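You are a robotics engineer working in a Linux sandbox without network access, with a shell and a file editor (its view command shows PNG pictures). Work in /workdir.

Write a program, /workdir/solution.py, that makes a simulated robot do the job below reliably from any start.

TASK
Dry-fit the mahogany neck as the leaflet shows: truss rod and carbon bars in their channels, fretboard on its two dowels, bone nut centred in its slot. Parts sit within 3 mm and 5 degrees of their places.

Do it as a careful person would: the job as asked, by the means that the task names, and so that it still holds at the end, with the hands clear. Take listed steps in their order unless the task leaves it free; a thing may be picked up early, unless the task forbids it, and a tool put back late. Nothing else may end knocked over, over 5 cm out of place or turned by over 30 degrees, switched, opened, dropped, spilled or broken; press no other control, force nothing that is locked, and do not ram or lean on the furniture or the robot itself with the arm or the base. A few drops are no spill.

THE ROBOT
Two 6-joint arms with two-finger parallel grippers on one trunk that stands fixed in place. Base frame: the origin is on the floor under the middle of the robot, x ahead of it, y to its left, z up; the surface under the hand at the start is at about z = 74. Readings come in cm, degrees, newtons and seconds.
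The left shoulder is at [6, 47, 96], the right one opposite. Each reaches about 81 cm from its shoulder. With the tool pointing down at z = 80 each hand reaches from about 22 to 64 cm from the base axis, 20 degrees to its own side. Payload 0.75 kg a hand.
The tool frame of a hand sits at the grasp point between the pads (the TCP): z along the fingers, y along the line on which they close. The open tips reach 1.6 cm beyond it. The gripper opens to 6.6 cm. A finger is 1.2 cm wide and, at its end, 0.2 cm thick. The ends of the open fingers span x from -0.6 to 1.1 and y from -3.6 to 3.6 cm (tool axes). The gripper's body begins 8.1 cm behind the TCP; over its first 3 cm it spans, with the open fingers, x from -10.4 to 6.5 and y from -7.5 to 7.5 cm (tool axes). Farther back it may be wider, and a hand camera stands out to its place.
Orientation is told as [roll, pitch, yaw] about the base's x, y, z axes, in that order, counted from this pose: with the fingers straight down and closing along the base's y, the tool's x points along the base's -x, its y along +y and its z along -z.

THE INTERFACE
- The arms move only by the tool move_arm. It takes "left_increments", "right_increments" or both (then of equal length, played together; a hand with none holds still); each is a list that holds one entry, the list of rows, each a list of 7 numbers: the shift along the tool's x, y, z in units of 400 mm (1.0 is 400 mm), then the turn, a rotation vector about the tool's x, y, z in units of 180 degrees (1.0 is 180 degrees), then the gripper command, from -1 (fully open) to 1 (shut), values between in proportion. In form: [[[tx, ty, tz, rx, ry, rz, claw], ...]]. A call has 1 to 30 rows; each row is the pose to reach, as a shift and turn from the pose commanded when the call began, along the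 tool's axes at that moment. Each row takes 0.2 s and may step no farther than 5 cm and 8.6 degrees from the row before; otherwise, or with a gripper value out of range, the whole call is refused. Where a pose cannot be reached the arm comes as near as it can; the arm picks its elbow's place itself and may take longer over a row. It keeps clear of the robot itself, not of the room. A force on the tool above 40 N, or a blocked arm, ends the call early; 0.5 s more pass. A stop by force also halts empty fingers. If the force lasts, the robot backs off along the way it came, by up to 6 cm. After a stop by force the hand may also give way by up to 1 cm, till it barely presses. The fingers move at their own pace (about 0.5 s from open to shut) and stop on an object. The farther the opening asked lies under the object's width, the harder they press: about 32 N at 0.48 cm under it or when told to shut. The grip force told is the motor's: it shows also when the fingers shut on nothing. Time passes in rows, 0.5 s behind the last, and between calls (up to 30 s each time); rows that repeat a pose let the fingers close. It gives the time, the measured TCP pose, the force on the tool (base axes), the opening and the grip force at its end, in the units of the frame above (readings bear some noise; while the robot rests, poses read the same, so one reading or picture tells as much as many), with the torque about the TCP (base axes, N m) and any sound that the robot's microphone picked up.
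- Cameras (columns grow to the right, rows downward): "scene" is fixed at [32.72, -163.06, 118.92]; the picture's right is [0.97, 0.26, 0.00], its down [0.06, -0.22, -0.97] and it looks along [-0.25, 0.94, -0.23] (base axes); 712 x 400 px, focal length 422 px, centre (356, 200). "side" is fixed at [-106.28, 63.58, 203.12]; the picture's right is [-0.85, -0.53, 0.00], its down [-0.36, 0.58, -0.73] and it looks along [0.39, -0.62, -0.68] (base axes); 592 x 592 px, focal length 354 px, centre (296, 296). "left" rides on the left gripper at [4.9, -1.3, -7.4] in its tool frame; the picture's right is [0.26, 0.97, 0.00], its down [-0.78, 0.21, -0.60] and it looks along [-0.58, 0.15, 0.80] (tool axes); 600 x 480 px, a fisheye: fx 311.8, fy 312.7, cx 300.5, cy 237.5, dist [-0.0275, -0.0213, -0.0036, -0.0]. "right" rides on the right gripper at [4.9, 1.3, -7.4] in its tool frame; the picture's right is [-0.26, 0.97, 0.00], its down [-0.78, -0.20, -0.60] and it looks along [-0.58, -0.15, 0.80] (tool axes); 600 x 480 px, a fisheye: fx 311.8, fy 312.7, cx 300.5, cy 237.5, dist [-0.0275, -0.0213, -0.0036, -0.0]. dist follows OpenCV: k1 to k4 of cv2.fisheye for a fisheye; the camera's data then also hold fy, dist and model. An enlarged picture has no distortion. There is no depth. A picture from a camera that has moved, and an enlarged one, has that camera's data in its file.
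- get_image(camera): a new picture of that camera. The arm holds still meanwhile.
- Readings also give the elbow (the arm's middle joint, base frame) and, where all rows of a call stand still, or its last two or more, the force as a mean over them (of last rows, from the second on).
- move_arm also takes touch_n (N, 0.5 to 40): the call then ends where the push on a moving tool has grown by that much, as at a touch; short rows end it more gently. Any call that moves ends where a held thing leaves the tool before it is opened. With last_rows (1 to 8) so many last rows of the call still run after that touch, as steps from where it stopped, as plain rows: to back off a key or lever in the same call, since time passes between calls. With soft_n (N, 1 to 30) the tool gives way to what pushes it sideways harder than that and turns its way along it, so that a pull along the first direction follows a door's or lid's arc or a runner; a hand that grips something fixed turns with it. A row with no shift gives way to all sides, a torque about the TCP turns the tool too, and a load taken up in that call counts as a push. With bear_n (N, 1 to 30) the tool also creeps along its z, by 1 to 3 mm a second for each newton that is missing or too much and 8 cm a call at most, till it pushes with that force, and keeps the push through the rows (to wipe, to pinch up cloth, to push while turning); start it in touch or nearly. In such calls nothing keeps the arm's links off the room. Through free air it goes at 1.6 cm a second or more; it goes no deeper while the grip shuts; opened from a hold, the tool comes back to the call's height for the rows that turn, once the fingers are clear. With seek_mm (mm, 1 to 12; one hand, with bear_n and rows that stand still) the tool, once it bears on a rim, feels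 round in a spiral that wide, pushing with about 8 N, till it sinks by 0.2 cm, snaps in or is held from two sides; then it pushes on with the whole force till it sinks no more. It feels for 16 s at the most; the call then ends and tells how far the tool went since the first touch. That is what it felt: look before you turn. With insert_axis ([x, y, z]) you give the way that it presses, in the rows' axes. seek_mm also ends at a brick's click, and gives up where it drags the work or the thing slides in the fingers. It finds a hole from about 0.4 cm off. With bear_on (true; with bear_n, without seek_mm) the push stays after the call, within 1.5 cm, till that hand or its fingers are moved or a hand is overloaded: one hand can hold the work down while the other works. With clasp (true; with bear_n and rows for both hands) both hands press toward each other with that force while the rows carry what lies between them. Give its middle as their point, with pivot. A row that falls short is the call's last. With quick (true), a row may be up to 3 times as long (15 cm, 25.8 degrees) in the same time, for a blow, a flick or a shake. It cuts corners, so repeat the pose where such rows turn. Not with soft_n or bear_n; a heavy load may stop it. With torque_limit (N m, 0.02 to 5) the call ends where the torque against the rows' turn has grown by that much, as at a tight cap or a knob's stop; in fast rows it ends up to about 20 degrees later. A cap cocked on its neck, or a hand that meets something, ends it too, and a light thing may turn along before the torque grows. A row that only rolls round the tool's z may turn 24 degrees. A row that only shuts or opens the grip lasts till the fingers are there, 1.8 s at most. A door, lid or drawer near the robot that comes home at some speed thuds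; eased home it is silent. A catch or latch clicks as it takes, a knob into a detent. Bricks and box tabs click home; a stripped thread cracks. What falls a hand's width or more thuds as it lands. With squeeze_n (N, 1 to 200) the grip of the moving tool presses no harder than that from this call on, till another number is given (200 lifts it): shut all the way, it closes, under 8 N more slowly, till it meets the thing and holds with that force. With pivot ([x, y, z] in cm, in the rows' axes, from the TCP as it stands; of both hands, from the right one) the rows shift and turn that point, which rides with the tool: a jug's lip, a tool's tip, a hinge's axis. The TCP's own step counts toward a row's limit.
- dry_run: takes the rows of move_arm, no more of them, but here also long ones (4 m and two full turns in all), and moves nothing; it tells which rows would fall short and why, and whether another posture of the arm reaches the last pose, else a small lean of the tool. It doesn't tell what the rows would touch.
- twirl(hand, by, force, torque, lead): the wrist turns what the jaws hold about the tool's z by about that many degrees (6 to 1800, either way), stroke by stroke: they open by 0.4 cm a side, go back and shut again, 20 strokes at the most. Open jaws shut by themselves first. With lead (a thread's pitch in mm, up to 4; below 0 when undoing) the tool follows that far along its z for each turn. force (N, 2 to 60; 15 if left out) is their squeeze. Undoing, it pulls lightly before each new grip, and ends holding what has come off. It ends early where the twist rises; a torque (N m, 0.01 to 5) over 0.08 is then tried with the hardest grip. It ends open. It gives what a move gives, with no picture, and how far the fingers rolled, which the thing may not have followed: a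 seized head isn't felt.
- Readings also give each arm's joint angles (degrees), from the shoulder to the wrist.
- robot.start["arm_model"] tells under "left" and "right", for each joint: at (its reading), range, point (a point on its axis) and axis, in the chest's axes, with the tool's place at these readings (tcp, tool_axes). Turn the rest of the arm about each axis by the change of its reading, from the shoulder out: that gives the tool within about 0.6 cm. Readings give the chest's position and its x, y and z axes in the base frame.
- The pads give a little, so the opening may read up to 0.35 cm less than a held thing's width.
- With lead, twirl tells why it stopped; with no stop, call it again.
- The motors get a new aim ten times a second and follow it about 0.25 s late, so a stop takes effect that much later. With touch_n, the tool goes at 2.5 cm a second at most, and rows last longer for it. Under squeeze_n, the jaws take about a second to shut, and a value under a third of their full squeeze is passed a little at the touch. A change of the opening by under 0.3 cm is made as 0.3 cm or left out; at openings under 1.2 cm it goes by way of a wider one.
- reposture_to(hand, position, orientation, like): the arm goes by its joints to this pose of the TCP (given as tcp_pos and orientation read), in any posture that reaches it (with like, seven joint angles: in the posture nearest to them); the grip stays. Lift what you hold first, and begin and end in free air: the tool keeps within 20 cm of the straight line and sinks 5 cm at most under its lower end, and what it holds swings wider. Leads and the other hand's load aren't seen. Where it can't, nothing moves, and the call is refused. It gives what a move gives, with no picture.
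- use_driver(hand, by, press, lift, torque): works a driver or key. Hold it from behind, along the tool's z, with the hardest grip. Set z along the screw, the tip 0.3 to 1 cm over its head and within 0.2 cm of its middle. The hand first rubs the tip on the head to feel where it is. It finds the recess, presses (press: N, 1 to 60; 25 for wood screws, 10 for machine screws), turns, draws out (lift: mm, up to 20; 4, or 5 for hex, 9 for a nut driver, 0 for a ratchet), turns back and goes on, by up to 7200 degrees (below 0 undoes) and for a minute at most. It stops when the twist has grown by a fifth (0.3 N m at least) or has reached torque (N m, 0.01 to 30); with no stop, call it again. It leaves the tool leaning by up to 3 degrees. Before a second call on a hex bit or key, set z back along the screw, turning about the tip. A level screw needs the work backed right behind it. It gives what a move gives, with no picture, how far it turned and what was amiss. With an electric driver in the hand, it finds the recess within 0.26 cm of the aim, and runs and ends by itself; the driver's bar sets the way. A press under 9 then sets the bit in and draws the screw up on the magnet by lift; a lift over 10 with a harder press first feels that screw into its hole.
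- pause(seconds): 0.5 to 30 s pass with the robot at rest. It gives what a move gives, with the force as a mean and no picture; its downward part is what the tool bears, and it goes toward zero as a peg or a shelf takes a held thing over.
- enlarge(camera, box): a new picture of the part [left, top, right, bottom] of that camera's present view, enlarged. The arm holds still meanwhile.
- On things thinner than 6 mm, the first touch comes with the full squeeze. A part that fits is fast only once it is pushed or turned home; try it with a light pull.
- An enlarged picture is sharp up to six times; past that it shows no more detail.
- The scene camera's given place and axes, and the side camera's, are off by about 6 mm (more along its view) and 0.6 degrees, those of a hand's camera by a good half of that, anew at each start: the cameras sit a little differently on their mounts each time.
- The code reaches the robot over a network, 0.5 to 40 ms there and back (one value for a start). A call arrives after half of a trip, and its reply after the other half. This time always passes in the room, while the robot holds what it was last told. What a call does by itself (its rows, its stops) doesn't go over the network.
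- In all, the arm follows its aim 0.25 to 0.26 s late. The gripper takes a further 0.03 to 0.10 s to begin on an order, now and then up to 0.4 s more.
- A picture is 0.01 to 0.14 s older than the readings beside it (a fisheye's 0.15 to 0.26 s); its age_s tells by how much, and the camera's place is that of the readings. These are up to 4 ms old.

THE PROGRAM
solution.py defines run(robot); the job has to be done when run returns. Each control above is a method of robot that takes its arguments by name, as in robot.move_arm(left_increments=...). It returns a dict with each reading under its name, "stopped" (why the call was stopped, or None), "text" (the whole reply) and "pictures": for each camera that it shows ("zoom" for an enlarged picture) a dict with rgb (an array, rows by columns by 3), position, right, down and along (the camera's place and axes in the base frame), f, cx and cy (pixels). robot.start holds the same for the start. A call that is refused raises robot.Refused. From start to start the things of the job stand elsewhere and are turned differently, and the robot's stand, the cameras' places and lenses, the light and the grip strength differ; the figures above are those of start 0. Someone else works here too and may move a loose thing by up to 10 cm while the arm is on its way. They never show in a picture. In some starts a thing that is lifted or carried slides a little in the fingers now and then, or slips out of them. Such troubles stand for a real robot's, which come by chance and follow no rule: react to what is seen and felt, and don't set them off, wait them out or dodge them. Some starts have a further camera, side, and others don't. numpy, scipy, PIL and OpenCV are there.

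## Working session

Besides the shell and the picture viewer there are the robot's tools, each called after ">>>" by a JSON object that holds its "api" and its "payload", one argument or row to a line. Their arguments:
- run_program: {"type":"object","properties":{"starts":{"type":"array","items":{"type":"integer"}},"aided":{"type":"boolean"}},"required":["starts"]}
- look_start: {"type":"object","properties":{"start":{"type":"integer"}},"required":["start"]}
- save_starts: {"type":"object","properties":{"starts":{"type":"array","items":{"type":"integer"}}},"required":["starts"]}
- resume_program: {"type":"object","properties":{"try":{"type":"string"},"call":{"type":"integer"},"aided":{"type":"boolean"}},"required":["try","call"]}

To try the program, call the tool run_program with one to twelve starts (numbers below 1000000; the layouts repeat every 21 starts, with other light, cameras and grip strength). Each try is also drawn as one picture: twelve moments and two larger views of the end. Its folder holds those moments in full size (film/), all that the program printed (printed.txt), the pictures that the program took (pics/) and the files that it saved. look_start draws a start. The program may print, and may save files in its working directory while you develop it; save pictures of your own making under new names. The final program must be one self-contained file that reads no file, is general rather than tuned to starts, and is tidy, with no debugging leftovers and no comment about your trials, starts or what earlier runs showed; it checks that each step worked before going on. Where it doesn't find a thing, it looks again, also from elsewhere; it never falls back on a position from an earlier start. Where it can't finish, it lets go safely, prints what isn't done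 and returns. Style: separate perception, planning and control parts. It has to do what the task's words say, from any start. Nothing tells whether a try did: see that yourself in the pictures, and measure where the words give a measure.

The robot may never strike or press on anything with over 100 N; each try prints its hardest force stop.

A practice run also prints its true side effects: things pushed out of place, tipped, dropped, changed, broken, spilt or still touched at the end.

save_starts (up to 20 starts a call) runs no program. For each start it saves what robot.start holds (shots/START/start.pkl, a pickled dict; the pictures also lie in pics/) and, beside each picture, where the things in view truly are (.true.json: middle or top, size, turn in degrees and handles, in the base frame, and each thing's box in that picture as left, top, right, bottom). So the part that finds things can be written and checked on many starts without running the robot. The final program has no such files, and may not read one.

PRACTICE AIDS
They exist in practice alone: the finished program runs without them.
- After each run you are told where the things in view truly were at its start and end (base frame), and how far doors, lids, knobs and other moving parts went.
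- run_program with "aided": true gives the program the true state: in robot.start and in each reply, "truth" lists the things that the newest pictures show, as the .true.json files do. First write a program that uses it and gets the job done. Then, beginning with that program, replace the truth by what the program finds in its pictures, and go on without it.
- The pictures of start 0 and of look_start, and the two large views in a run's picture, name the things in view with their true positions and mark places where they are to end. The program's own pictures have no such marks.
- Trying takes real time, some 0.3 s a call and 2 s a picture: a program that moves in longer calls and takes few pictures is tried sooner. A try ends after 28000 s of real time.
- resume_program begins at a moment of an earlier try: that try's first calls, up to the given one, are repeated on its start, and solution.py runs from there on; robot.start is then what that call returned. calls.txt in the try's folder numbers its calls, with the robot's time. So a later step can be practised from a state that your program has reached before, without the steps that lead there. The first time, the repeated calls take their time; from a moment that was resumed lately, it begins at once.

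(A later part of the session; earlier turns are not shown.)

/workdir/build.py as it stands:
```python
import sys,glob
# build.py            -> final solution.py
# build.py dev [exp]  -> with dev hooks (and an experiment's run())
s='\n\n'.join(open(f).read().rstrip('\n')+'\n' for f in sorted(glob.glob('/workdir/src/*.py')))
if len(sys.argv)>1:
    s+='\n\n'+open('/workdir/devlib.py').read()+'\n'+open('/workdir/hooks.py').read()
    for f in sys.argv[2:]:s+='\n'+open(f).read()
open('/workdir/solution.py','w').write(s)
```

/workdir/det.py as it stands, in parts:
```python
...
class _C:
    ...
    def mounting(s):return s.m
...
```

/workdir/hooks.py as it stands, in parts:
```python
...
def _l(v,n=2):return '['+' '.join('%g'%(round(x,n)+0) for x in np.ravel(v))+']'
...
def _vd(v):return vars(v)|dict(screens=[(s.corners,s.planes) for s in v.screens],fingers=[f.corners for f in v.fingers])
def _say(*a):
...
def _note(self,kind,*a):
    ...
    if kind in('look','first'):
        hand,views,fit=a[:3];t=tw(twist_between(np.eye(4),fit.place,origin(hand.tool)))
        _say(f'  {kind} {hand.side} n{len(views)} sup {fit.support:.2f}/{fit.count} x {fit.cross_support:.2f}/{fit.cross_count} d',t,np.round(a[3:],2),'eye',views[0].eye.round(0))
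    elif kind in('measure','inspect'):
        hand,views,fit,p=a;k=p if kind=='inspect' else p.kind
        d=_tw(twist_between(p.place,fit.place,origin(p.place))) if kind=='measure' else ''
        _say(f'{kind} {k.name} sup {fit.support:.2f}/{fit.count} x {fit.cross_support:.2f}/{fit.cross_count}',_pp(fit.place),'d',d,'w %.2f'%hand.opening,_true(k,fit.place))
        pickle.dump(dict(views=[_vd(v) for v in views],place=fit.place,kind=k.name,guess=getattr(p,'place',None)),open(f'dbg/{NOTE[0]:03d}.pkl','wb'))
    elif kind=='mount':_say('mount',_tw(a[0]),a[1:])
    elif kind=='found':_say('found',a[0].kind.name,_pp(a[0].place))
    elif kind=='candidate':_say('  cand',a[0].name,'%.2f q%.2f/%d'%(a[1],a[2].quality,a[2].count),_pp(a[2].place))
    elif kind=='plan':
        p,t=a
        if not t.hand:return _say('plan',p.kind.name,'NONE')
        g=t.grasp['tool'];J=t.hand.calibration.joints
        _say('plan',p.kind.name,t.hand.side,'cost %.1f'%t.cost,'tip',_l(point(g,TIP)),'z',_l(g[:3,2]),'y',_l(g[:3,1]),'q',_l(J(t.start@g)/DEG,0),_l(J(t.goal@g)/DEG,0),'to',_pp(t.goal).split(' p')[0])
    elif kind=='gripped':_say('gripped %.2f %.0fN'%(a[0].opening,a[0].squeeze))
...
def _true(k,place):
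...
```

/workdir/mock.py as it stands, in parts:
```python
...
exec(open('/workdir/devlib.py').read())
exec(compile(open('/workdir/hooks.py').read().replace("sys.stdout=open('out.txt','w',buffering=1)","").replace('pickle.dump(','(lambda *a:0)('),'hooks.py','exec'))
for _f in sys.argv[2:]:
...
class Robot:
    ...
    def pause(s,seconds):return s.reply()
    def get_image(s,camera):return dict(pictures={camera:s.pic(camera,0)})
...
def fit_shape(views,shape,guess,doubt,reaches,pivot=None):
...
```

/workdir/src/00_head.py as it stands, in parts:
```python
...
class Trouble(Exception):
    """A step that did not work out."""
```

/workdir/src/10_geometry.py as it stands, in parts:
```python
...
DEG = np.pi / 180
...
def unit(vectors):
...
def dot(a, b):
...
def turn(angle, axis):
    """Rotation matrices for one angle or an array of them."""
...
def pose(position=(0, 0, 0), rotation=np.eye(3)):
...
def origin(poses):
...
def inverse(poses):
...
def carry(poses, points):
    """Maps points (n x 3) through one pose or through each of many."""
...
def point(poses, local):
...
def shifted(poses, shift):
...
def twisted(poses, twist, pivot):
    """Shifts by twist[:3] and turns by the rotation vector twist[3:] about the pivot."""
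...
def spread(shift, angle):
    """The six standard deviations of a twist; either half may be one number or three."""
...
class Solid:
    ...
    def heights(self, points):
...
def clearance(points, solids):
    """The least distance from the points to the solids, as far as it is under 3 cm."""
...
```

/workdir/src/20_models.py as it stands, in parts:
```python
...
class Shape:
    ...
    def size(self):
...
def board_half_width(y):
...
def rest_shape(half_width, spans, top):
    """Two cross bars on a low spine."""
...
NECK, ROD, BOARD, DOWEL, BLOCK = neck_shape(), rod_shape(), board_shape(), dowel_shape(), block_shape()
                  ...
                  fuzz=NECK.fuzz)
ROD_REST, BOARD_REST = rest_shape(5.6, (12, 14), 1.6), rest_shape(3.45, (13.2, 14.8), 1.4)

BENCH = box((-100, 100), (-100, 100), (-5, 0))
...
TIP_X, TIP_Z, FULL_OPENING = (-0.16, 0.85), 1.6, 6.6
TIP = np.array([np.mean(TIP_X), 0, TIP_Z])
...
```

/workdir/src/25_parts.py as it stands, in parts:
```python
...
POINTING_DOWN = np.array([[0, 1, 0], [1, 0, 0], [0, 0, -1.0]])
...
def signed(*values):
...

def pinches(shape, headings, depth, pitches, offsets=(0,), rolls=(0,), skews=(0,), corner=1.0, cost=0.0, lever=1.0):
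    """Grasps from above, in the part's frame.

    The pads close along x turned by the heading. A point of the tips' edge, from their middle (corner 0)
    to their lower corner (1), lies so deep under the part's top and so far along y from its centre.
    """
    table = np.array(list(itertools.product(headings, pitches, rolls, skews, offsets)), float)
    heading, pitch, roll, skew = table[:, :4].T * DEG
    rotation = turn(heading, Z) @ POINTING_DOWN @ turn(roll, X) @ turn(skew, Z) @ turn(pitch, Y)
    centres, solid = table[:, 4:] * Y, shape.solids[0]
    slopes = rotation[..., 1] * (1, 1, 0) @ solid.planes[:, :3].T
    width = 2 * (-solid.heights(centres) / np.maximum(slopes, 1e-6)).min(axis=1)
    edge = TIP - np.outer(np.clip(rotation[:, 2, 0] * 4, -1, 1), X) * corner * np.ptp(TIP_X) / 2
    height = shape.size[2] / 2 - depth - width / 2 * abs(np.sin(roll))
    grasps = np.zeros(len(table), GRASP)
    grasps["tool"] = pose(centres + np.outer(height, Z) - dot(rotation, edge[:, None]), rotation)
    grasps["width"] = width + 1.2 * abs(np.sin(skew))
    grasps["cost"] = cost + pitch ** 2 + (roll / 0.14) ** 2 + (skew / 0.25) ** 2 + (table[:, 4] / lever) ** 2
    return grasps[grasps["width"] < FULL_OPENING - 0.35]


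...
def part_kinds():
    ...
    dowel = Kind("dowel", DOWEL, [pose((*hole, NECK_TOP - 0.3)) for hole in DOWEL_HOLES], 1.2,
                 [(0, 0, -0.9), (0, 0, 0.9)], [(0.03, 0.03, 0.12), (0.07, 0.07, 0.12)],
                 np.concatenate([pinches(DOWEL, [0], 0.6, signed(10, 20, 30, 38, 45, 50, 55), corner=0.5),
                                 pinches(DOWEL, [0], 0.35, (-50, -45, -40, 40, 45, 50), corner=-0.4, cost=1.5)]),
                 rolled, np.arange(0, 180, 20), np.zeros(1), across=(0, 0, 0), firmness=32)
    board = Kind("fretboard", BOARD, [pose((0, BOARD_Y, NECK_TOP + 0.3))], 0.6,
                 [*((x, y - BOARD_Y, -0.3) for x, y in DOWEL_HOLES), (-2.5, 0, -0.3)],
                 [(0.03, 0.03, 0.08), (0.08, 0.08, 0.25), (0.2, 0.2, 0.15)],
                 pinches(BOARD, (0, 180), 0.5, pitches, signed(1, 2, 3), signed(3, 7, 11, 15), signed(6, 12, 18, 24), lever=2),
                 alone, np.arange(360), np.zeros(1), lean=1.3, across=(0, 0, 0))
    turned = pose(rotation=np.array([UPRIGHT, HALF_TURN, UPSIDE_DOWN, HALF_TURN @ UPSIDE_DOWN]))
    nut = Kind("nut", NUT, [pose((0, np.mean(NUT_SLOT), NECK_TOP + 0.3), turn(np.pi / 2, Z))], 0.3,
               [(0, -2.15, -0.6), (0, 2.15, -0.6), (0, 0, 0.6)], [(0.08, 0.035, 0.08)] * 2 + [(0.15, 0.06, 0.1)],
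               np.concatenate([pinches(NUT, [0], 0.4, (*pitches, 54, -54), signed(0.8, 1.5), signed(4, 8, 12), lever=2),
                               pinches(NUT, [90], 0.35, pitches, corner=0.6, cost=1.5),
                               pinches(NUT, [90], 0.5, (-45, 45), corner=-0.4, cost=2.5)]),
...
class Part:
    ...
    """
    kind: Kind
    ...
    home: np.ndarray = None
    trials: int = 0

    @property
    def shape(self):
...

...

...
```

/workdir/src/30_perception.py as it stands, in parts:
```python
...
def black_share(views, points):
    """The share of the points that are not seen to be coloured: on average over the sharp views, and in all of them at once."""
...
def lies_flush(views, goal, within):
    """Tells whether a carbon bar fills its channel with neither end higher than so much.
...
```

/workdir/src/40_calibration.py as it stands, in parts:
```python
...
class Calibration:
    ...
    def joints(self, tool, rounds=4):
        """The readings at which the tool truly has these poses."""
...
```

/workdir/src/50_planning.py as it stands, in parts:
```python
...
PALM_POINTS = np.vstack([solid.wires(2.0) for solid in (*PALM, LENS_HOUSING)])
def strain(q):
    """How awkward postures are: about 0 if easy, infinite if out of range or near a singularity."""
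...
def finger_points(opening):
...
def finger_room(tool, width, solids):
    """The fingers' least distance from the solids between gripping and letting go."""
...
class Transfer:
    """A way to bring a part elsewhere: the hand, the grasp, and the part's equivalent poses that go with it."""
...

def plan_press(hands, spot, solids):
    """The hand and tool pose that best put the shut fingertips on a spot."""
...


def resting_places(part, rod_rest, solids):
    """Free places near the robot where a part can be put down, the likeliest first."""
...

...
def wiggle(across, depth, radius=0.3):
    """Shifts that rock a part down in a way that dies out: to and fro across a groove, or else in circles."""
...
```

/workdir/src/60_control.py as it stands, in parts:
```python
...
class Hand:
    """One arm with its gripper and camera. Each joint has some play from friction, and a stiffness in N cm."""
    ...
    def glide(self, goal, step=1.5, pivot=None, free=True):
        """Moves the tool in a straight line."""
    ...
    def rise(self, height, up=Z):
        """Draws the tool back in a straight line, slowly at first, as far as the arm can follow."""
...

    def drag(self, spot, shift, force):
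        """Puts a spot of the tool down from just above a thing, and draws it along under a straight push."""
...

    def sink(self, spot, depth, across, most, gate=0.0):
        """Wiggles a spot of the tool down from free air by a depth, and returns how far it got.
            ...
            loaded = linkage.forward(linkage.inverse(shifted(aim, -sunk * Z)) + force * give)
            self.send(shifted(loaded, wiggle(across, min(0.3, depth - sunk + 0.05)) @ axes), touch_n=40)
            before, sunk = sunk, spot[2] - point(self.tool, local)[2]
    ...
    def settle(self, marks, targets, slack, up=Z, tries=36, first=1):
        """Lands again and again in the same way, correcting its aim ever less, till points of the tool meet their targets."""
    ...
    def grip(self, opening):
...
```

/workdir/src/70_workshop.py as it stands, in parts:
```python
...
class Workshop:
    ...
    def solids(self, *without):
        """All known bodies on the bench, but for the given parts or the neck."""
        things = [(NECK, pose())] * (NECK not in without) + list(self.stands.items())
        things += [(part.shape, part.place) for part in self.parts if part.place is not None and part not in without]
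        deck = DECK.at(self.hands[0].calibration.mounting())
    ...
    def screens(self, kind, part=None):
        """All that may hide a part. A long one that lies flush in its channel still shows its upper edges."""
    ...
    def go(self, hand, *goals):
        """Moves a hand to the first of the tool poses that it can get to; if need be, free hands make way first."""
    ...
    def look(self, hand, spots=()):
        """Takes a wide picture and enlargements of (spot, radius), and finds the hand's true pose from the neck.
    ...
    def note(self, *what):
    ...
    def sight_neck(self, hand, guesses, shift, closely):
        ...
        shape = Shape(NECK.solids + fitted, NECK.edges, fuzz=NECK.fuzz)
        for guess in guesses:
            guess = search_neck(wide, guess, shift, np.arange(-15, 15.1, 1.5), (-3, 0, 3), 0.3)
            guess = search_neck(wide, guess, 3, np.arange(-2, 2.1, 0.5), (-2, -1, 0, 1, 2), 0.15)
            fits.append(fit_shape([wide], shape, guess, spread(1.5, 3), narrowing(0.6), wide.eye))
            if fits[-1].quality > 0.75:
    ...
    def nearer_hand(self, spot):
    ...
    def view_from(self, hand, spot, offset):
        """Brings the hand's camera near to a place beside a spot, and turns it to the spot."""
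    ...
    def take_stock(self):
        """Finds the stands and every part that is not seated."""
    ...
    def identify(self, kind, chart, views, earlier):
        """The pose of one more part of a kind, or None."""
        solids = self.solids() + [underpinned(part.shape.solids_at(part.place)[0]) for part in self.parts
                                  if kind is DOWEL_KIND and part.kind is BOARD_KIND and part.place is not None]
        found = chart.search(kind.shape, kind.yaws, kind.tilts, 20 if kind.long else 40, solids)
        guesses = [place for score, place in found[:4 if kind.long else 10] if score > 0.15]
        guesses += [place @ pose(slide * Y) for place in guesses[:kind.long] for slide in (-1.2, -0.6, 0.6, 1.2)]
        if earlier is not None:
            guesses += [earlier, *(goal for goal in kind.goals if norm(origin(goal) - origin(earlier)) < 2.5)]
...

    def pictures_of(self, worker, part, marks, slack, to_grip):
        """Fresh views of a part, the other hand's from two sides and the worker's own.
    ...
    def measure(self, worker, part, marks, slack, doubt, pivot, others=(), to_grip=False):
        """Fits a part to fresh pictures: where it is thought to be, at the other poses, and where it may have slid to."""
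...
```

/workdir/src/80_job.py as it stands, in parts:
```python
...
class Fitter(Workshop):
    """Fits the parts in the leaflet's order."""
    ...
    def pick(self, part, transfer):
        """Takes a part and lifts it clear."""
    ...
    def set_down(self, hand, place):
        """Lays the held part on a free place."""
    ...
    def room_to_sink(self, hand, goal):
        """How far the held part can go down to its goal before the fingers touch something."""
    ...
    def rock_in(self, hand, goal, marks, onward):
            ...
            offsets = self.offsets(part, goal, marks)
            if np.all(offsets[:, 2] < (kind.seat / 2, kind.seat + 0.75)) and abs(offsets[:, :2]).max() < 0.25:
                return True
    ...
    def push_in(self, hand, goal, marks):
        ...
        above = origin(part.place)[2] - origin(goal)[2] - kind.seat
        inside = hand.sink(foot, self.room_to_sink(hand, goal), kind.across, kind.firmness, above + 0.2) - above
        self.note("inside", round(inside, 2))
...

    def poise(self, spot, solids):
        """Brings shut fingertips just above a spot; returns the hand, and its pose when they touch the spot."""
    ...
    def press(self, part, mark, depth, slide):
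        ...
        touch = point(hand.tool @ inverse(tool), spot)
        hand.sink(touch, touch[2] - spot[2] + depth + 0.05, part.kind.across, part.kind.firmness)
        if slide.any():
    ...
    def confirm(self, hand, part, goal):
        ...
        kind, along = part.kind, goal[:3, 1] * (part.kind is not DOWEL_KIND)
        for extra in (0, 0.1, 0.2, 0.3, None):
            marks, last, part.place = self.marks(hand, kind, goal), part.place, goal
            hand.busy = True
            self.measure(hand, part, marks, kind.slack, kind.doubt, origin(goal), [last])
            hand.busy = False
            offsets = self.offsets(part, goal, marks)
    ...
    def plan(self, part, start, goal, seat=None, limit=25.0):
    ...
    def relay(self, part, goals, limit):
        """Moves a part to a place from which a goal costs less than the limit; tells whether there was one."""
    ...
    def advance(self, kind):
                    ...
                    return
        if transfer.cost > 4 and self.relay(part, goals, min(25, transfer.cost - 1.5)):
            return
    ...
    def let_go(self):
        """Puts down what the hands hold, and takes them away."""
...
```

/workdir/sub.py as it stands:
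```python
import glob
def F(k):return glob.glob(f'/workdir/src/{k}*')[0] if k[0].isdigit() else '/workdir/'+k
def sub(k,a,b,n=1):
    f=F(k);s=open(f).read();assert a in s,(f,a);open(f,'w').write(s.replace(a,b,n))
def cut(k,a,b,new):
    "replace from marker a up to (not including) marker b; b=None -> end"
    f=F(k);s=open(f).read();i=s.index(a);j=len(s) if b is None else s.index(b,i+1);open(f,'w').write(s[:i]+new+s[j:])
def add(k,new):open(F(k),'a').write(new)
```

```bash
cd /workdir; export OPENBLAS_NUM_THREADS=1; cp -r src src_bak_035; python3 - <<'E'
from sub import *
# grasps without skew
sub('25','rolls=(0,), skews=(0,), corner','rolls=(0,), corner')
cut('25','    table = np.array(list(itertools.product(headings','    edge = TIP -','''    table = np.array(list(itertools.product(headings, pitches, rolls, offsets)), float)
    heading, pitch, roll = table[:, :3].T * DEG
    rotation = turn(heading, Z) @ POINTING_DOWN @ turn(roll, X) @ turn(pitch, Y)
    centres, solid = table[:, 3:] * Y, shape.solids[0]
    slopes = rotation[..., 1] * (1, 1, 0) @ solid.planes[:, :3].T
    width = 2 * (-solid.heights(centres) / np.maximum(slopes, 1e-6)).min(axis=1)
''')
sub('25','grasps["width"] = width + 1.2 * abs(np.sin(skew))','grasps["width"] = width')
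sub('25',' + (skew / 0.25) ** 2 + (table[:, 4] / lever) ** 2',' + (table[:, 3] / lever) ** 2')
sub('25','signed(1, 2, 3), signed(3, 7, 11, 15), signed(6, 12, 18, 24), lever=2)','signed(1, 2, 3, 4), signed(3, 5, 7, 9, 11, 13, 15, 17), lever=3)')
# control
cut('60','    def drag(','    def sink(','')
sub('60','def sink(self, spot, depth, across, most, gate=0.0):','def sink(self, spot, depth, across, sway, most, gate=0.0):')
sub('60','wiggle(across, min(0.3, depth - sunk + 0.05))','wiggle(across, min(0.3, depth - sunk + 0.05), sway)')
sub('80','self.room_to_sink(hand, goal), kind.across, kind.firmness','self.room_to_sink(hand, goal), kind.across, 0.3, kind.firmness')
sub('80','depth + 0.05, part.kind.across, part.kind.firmness)','depth + 0.05, part.kind.across, 0.08, part.kind.firmness)')
sub('80','(kind.seat / 2, kind.seat + 0.75)','(0.65 * kind.seat, kind.seat + 0.75)')
# touch planning
cut('50','def plan_press(','def resting_places','''def plan_touch(hands, spots, solids, room, onward):
    """The hand and tool pose that best put the shut fingertips at one of the spots, with room to go onward by a shift."""
    leans = np.array([turn(heading * DEG, Z) @ POINTING_DOWN @ turn(pitch * DEG, Y)
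                      for heading in range(0, 360, 15) for pitch in signed(15, 30, 40, 48, 54)])
    corners = TIP - np.outer(np.sign(np.round(leans[:, 2, 0], 3)), X) * np.ptp(TIP_X) / 2
    tools = np.concatenate([pose(spot - dot(leans, corners[:, None]), leans) for spot in spots])
    costs = np.array([strain(hand.calibration.joints(tools, rounds=1)) for hand in hands]) + 8 * (1 + tools[:, 2, 2])
    for hand, index in zip(*np.unravel_index(np.argsort(costs, axis=None)[:np.isfinite(costs).sum()], costs.shape)):
        tool = tools[index]
        palms = carry(shifted(tool, np.outer((0, 1), onward)), PALM_POINTS).reshape(-1, 3)
        if clearance(carry(tool, finger_points(0)), solids) > room and clearance(palms, [BENCH, *solids]) > 1:
            return hands[hand], tool
    raise Trouble("no hand can reach there")


def free_travel(tool, way, solids):
    """How far the shut fingers can go along a way before they meet one of the solids."""
    steps = np.arange(0, 2, 0.05)
    return next((step for step in steps if clearance(carry(shifted(tool, step * way), finger_points(0)), solids) < 0), 0.0)


def swung(place, pivot, end, way, distance):
    """A pose after a turn about an upright pivot that takes some end so far along a way."""
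    lever = end - pivot
    return twisted(place, np.r_[0, 0, 0, 0, 0, distance * (np.cross(Z, lever) @ way) / (lever @ lever)], pivot)


def free_swing(things, pivot, end, way, most, solids):
    """How far (shape, pose) things can swing together before one of them comes close to a solid."""
    distances = np.arange(0, most, 0.1)
    clear = (min(clearance(carry(swung(place, pivot, end, way, distance + 0.1), shape.wires), solids)
                 for shape, place in things) > 0.2 for distance in distances)
    return 0.1 * len(list(itertools.takewhile(bool, clear)))


''')
cut('80','    def poise(','        hand.sink(touch','''    def poise(self, spots, solids, room=-1.0, onward=0 * Z):
        """Brings shut fingertips to one of the spots; returns the hand, and the pose that it was to take."""
        hand, tool = plan_touch(self.hands, spots, solids, room, onward)
        self.go(hand, shifted(tool, 2.8 * Z))
        hand.grip(0)
        self.look(hand)
        tips = np.array([(x, 0, TIP_Z) for x in TIP_X])
        hand.glide(shifted(tool, 0.8 * Z))
        hand.settle(tips, carry(tool, tips), np.tile((0.06, 0.06, 0.12), (2, 1)))
        return hand, tool

    def rake(self, edge, way, distance):
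        """Sets shut fingertips down behind a point of a thing's upper edge, and draws it along; returns the hand."""
        spots = [edge - gap * way - 0.5 * Z for gap in (0.7, 1.0, 1.3)]
        hand, tool = self.poise(spots, self.solids(), 0.12, (distance + 0.5) * way)
        hand.glide(shifted(tool, (free_travel(tool, way, self.solids()) + distance) * way), 0.4, free=False)
        hand.glide(shifted(hand.tool, 0.4 * (Z - way)), free=False)
        hand.rise(3.5)
        hand.grip(FULL_OPENING)
        return hand

    def draw_nearer(self, part):
        """Swings one end of the fretboard toward the robot, on its rest or else with it; tells whether there was room."""
        rest, hand = self.stands[BOARD_REST], self.nearer_hand(origin(part.place))
        shoulder = point(hand.calibration.mounting(), hand.linkage.shoulder)
        way, along = (axis * np.sign(axis @ (shoulder - origin(rest))) for axis in rest[:3, :2].T)
        pivot, end = origin(rest) - BOARD_SPAN * along, origin(rest) + BOARD_SPAN * along
        offsets = (carry(part.place, np.outer((-BOARD_SPAN, BOARD_SPAN), Y)) - origin(rest)) @ way
        things, solids = [(BOARD, part.place), (BOARD_REST, rest)], self.solids(part, BOARD_REST)
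        distance = free_swing(things[:1], pivot, end, way, 3.8 - offsets.clip(0).sum(), solids)
        if abs(part.place[2, 3] - BOARD_REST.size[2] - 0.3) > 0.3 or part.rakes > 4:
            return False
        if distance > 0.6:
            y = 10 * np.sign(part.place[:3, 1] @ along)
            edge = point(part.place, (-board_half_width(y) * np.sign(part.place[:3, 0] @ way), y, 0.3))
            hand = self.rake(edge, way, distance * (BOARD_SPAN + 10) / (2 * BOARD_SPAN))
        else:
            distance = free_swing(things, pivot, end, way, 4, solids)
            if distance < 0.6 or part.rakes > 2:
                return False
            hand = self.rake(end - way * BOARD_REST.size[0] / 2 + Z * BOARD_REST.size[2], way, distance)
            self.stands[BOARD_REST] = swung(rest, pivot, end, way, distance)
        part.rakes += 1
        part.place, *others = (swung(part.place, pivot, end, way, share * distance) for share in (1, 0.75, 0.5, 0.25, 0))
        self.measure(hand, part, np.array(part.kind.marks), part.kind.slack, spread(0.5, 1.5), origin(part.place), others)
        return True

    def press(self, part, mark, depth, slide):
        """Presses a part down above one of its marks by some depth, and slides it."""
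        spot = point(part.place, (*(0.9 * mark[:2]), 0)) + Z * part.shape.size[2] / 2
        hand, tool = self.poise([spot + 0.25 * Z], self.solids(part))
        touch = point(hand.tool @ inverse(tool), spot + 0.25 * Z)
''')
sub('80','''        if abs(part.place[2, 3] - BOARD_REST.size[2] - 0.3) > 0.3 or part.rakes > 4:
            return False
''','''        if abs(part.place[2, 3] - BOARD_REST.size[2] - 0.3) > 0.3 or part.rakes > 4:
            return False
''')
sub('25','    trials: int = 0\n','    trials: int = 0\n    rakes: int = 0\n')
sub('20','ROD_REST, BOARD_REST = rest_shape(5.6, (12, 14), 1.6), rest_shape(3.45, (13.2, 14.8), 1.4)','BOARD_SPAN = 14.0\nROD_REST, BOARD_REST = rest_shape(5.6, (12, 14), 1.6), rest_shape(3.45, (BOARD_SPAN - 0.8, BOARD_SPAN + 0.8), 1.4)')
cut('70','''        """All known bodies on the bench''','        things += [(part','''        """All known bodies on the bench, but for the given parts, stands or the neck."""
        things = [(shape, place) for shape, place in ((NECK, pose()), *self.stands.items()) if shape not in without]
''')
sub('80','''        if transfer.cost > 4 and self.relay(''','''        if kind is BOARD_KIND and transfer.cost > 2.5 and self.draw_nearer(part):
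            return
        if transfer.cost > 4 and self.relay(''')
# flush bars
sub('80','''        for extra in (0, 0.1, 0.2, 0.3, None):
''','''        for extra in (0, 0.1, 0.2, 0.3, None):
            if kind is BAR_KIND and lies_flush(self.side_views(part, goal), goal, 0.2):
                part.place = part.goal = goal
                return
''')
sub('70','''    def pictures_of(''','''    def side_views(self, part, place):
        """Low views across both ends of a long part."""
        views = []
        for hand in self.hands:
            hand.busy = False
        for spot in carry(place, np.outer((-0.35, 0.35), part.shape.size * Y)):
            hand = self.nearer_hand(spot)
            way = (point(hand.calibration.mounting(), hand.linkage.shoulder) - spot) * X
            self.view_from(hand, spot, 18 * unit(way) + 12 * Z)
            views += self.look(hand, [(spot, 5)])
        for view in views:
            view.screens = view.screens + self.screens(part.kind, part)
        self.note("side", views, place)
        return views

    def pictures_of(''')
sub('70','''        """The pose of one more part of a kind, or None."""
''','''        """The pose of one more part of a kind, or None."""
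        for view in views:
            view.screens = self.screens(kind)
        for goal in kind.goals if kind is BAR_KIND else ():
            if clearance(origin(goal), self.solids(NECK)) > 0.1 and lies_flush(views, goal, 0.6):
                return goal
''')
sub('70','''        for guess in guesses:
            for view in views:
                view.screens = self.screens(kind)
            fit = fit_shape(near''','''        for guess in guesses:
            fit = fit_shape(near''')
sub('hooks.py',"    elif kind=='mount':","""    elif kind=='side':
        V,g=a;o=[]
        for ys in (np.arange(-17,-8.,.5),np.arange(17,8.,-.5)):o+=['%.1f/%.1f'%(black_share(V,carry(g,[(0,y,.3) for y in ys]))[0],black_share(V,carry(g,[(x,y,.5) for y in ys for x in(-.18,.18)]))[1])]
        _say('OFFSETS side',*o,_true(BAR_KIND,g));pickle.dump(dict(views=[_vd(v) for v in V],place=g,kind=BAR_KIND.name,guess=None),open(f'dbg/{NOTE[0]:03d}.pkl','wb'))
    elif kind=='mount':""")
E
cat > exp/rake.py <<'E'
ST=int(os.getcwd().split('start')[-1]);_run_full=_run
def _tr(F,h,tag=''):
    if not NECK0:return
    R=F.hands[0].robot._r;n=NECK0[0];c=np.array(n['centre']);o={}
    for cam in(h.side,'scene'):
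        r=R.get_image(camera=cam)['truth'];r=r['things'] if isinstance(r,dict) else r
        o.update({e['name'][-5:]:'%s y%d t%d'%(_l(e['centre']-c*(1,1,0)-(0,0,74),1),e['yaw']-n['yaw'],e['tilt']) for e in r if e['name'] in('dotted fretboard','fretboard rest')})
    _say('TRUE',tag,o,'w%.2f %dN'%(h.opening,h.squeeze))
_send0=Hand.send;SQ=[None]
def _send(s,c,claws=None,**k):
    if SQ[0] and claws is not None and claws[0]==1:k['squeeze_n']=SQ[0];c=list(c)*2;claws=list(claws)*2
    return _send0(s,c,claws,**k)
Hand.send=_send
TESTS={0:[(7,30,.5,0,200),(11,30,.5,0,200),(15,30,.55,0,200),(18,30,.35,0,200)],3:[(11,30,.5,0,10),(15,30,.55,0,10),(18,30,.35,0,10),(11,45,.9,0,200),(14,45,.65,0,200)],
 10:[(3,30,1.3,6,200),(3,30,1.3,10,200),(7,40,1.2,10,200),(11,20,.85,10,200),(0,0,1.5,16,200)]}
def _run(robot):
    L=ST%21
    if L not in(0,3,10,4,7,5,6) or ST>41:return _run_full(robot)
    F=Fitter(robot);F.take_stock();b=[p for p in F.parts if p.kind is BOARD_KIND][0];goal=BOARD_KIND.goals[0]
    def trial(t):
        h=t.hand
        try:
            F.pick(b,t);_tr(F,h,'lifted');h.rise(2.5);a=h.tool;h.glide(shifted(a,-8*X));h.glide(a);h.robot.pause(seconds=10);h.rest();_tr(F,h,'carried')
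            F.set_down(h,b.home);h.busy=False;b.place=b.home
        except Trouble as e:
            _say('Setback',e);_tr(F,h,'lost');F.let_go();F.take_stock()
    if L in TESTS:
        for r,p,d,o,SQ[0] in TESTS[L]:
            G=pinches(BOARD,(0,),d,(p,-p),(-o,),(r,-r));G=[g for g in G if g['tool'][0,2]>=-1e-6 and g['tool'][1,2]>=-1e-6][0]
            _say('TEST',r,p,d,o,SQ[0],'room %.2f'%finger_room(b.place@G['tool'],G['width'],F.solids(b)));trial(Transfer(1,F.hands[0],G,b.place,b.place))
    else:
        for _ in range(4):
            t=F.plan(b,b.place,goal);F.note('plan',b,t)
            if t.cost<2.5 or not F.draw_nearer(b):break
            _tr(F,F.hands[0],'raked')
        t=F.plan(b,b.place,goal)
        if not t.hand:t=F.plan(b,b.place,pose((-10,-8,8)),0);F.note('plan',b,t)
        if t.hand:trial(t)
    F.let_go()
E
python3 build.py dev exp/rake.py; cat mock.py | head -70 | cut -c1-200
```

```text
# offline logic test: python3 mock.py START [exp file]   (ideal arms, truth instead of fits, no contact)
import sys,os,glob,pickle,json,time
ST=int(sys.argv[1]);D=f'/tmp/mock/x_start{ST}';os.makedirs(D,exist_ok=True);os.chdir(D)
for _f in sorted(glob.glob('/workdir/src/*.py')):exec(compile(open(_f).read(),_f,'exec'))
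exec(open('/workdir/devlib.py').read())
exec(compile(open('/workdir/hooks.py').read().replace("sys.stdout=open('out.txt','w',buffering=1)","").replace('pickle.dump(','(lambda *a:0)('),'hooks.py','exec'))
for _f in sys.argv[2:]:
    if _f.endswith('.py'):exec(compile(open('/workdir/'+_f).read(),_f,'exec'))
LAY=json.load(open('/workdir/exp/layouts.json'))[str(ST%21)]
NK=pose((*LAY['neck'],74));BACK=inverse(NK)
class Refused(Exception):pass
class Robot:
    Refused=Refused
    def __init__(s):
        s.start=pickle.load(open(f'/workdir/shots/{ST%21}/start.pkl','rb'));s.calls=0;s.t=0;s.pics=0
        s.H={k:Hand(s,k) for k in('left','right')};s.cmd={k:h.command for k,h in s.H.items()};s.w={k:6.6 for k in s.H};s.held={}
        s.things=[[k,np.array(p)] for k in KINDS for p in LAY[k.name]]
    def tool(s,k):return BACK@s.cmd[k]
    def reply(s):
        r=dict(stopped=None)
        for k,h in s.H.items():
            q=h.linkage.inverse(s.cmd[k]);a=np.zeros(7);a[JOINTS]=q/DEG*h.linkage.signs;c=h.linkage.forward(q)
            r|={k+'_joint angles':a,k+'_tcp_pos':origin(c),k+'_orientation':Rotation.from_matrix(c[:3,:3]@np.diag([-1.,1,-1])).as_euler('xyz',degrees=True),k+'_grip_width':s.w[k],k+'_grasp_force':30.*
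            if norm(origin(c)-origin(s.cmd[k]))>.3:r['out of reach']=1
        return r
    def move_arm(s,**kw):
        s.calls+=1
        for k in s.H:
            if k+'_increments' not in kw:continue
            rows=np.array(kw[k+'_increments'][0]);s.t+=len(rows)*.2+.5;r=rows[-1];assert len(rows)<=30
            s.cmd[k]=s.cmd[k]@pose(r[:3]*40,turn(1.,r[3:6]*np.pi));w=3.3*(1-r[6]);T=s.tool(k)
            if k in s.held:
                th,hold,wd=s.held[k];th[1]=T@hold
                for g in th[0].goals:
                    g=min((g@y for y in th[0].symmetries),key=lambda p:norm(twist_between(p,th[1],origin(p))*[1,1,1,3,3,3]))
                    o=carry(th[1],th[0].marks)-carry(g,th[0].marks)
                    if abs(o[:,:2]).max()<1 and o[:,2].min()<th[0].seat-.1:th[1]=shifted(g,Z*max(0,o[:,2].min()))
                if w>wd:
                    del s.held[k]
                    for g in th[0].goals:
                        if norm(origin(g)-origin(th[1]))<1.5:th[1]=min((g@y for y in th[0].symmetries),key=lambda p:norm(twist_between(p,th[1],origin(p))))
            elif w<s.w[k]:
                for th in s.things:
                    pts=carry(inverse(th[1])@T,[(x,y,z) for x in np.linspace(*TIP_X,5) for y in np.arange(-3.3,3.3,.05) for z in(1.55,1.3)])
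                    ins=th[0].shape.solids[0].distance(pts)<0
                    if ins.any():
                        y=carry(inverse(T)@th[1],pts[ins])[:,1];wd=np.ptp(y)+.05
                        if wd>w and abs(y).max()<s.w[k]/2+.05:
                            th[1]=shifted(th[1],-T[:3,1]*(y.max()+y.min())/2);s.held[k]=th,inverse(T)@th[1],wd-.1
            s.w[k]=s.held[k][2] if k in s.held else w
        return s.reply()
    def reposture_to(s,hand,position,orientation,**kw):
        s.cmd[hand]=pose(position,Rotation.from_euler('xyz',orientation,degrees=True).as_matrix()@np.diag([-1.,1,-1]));return s.reply()
    def pic(s,k,zoom):
        s.pics+=1;c=s.cmd[k]@s.H[k].told_mount;p=dict(s.start['pictures'][k],position=origin(c),right=c[:3,0],down=c[:3,1],along=c[:3,2]);return p
    def pause(s,seconds):return s.reply()
    def get_image(s,camera):return dict(pictures={camera:s.pic(camera,0)})
    def enlarge(s,camera,box):return dict(pictures=dict(zoom=s.pic(camera,1)))
Hand.PLAY=Hand.PLAY*0
R=Robot()
def fit_shape(views,shape,guess,doubt,reaches,pivot=None):
    if shape in(NECK,BARE_NECK):return Fit(pose(),np.eye(6)*1e5,1,500,1,50)
    c=[p@y for k,p in R.things if k.shape is shape for y in k.symmetries]
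    p=min(c,key=lambda p:norm(twist_between(guess,p,origin(guess))*[1,1,1,3,3,3]));ok=float(norm(origin(p)-origin(guess))<2.5)
    return Fit(p if ok else guess,np.eye(6)*1e4,ok,300,ok,20)
def search_neck(view,guess,*a):return guess
def _stock(self,*a,**k):
    for h in self.hands:
        if not h.calibration.tools:
            h.bias*=0;h.calibration=Calibration(h.linkage,BACK);h.calibration.learn(h.q,BACK@h.linkage.forward(h.q),np.eye(6)*1e-6);self.park(h)
```

```bash
cd /workdir; ls; wc -l src/*; cat exp/rake.py
```

```text
brief.sh
build.py
det.py
detall.sh
dev.py
devlib.py
exp
hooks.py
log.sh
mock.py
mont.py
pics
plot.py
refit.py
runs
shots
show.py
solution.py
src
src_bak_025
src_bak_031
src_bak_034
src_bak_035
start0
sub.py
v
    22 src/00_head.py
   184 src/10_geometry.py
   266 src/20_models.py
   146 src/25_parts.py
   382 src/30_perception.py
   126 src/40_calibration.py
   290 src/50_planning.py
   168 src/60_control.py
   324 src/70_workshop.py
   366 src/80_job.py
  2274 total
ST=int(os.getcwd().split('start')[-1]);_run_full=_run
def _tr(F,h,tag=''):
    if not NECK0:return
    R=F.hands[0].robot._r;n=NECK0[0];c=np.array(n['centre']);o={}
    for cam in(h.side,'scene'):
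        r=R.get_image(camera=cam)['truth'];r=r['things'] if isinstance(r,dict) else r
        o.update({e['name'][-5:]:'%s y%d t%d'%(_l(e['centre']-c*(1,1,0)-(0,0,74),1),e['yaw']-n['yaw'],e['tilt']) for e in r if e['name'] in('dotted fretboard','fretboard rest')})
    _say('TRUE',tag,o,'w%.2f %dN'%(h.opening,h.squeeze))
_send0=Hand.send;SQ=[None]
def _send(s,c,claws=None,**k):
    if SQ[0] and claws is not None and claws[0]==1:k['squeeze_n']=SQ[0];c=list(c)*2;claws=list(claws)*2
    return _send0(s,c,claws,**k)
Hand.send=_send
TESTS={0:[(7,30,.5,0,200),(11,30,.5,0,200),(15,30,.55,0,200),(18,30,.35,0,200)],3:[(11,30,.5,0,10),(15,30,.55,0,10),(18,30,.35,0,10),(11,45,.9,0,200),(14,45,.65,0,200)],
 10:[(3,30,1.3,6,200),(3,30,1.3,10,200),(7,40,1.2,10,200),(11,20,.85,10,200),(0,0,1.5,16,200)]}
def _run(robot):
    L=ST%21
    if L not in(0,3,10,4,7,5,6) or ST>41:return _run_full(robot)
    F=Fitter(robot);F.take_stock();b=[p for p in F.parts if p.kind is BOARD_KIND][0];goal=BOARD_KIND.goals[0]
    def trial(t):
        h=t.hand
        try:
            F.pick(b,t);_tr(F,h,'lifted');h.rise(2.5);a=h.tool;h.glide(shifted(a,-8*X));h.glide(a);h.robot.pause(seconds=10);h.rest();_tr(F,h,'carried')
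            F.set_down(h,b.home);h.busy=False;b.place=b.home
        except Trouble as e:
            _say('Setback',e);_tr(F,h,'lost');F.let_go();F.take_stock()
    if L in TESTS:
        for r,p,d,o,SQ[0] in TESTS[L]:
            G=pinches(BOARD,(0,),d,(p,-p),(-o,),(r,-r));G=[g for g in G if g['tool'][0,2]>=-1e-6 and g['tool'][1,2]>=-1e-6][0]
            _say('TEST',r,p,d,o,SQ[0],'room %.2f'%finger_room(b.place@G['tool'],G['width'],F.solids(b)));trial(Transfer(1,F.hands[0],G,b.place,b.place))
    else:
        for _ in range(4):
            t=F.plan(b,b.place,goal);F.note('plan',b,t)
            if t.cost<2.5 or not F.draw_nearer(b):break
            _tr(F,F.hands[0],'raked')
        t=F.plan(b,b.place,goal)
        if not t.hand:t=F.plan(b,b.place,pose((-10,-8,8)),0);F.note('plan',b,t)
        if t.hand:trial(t)
    F.let_go()
```

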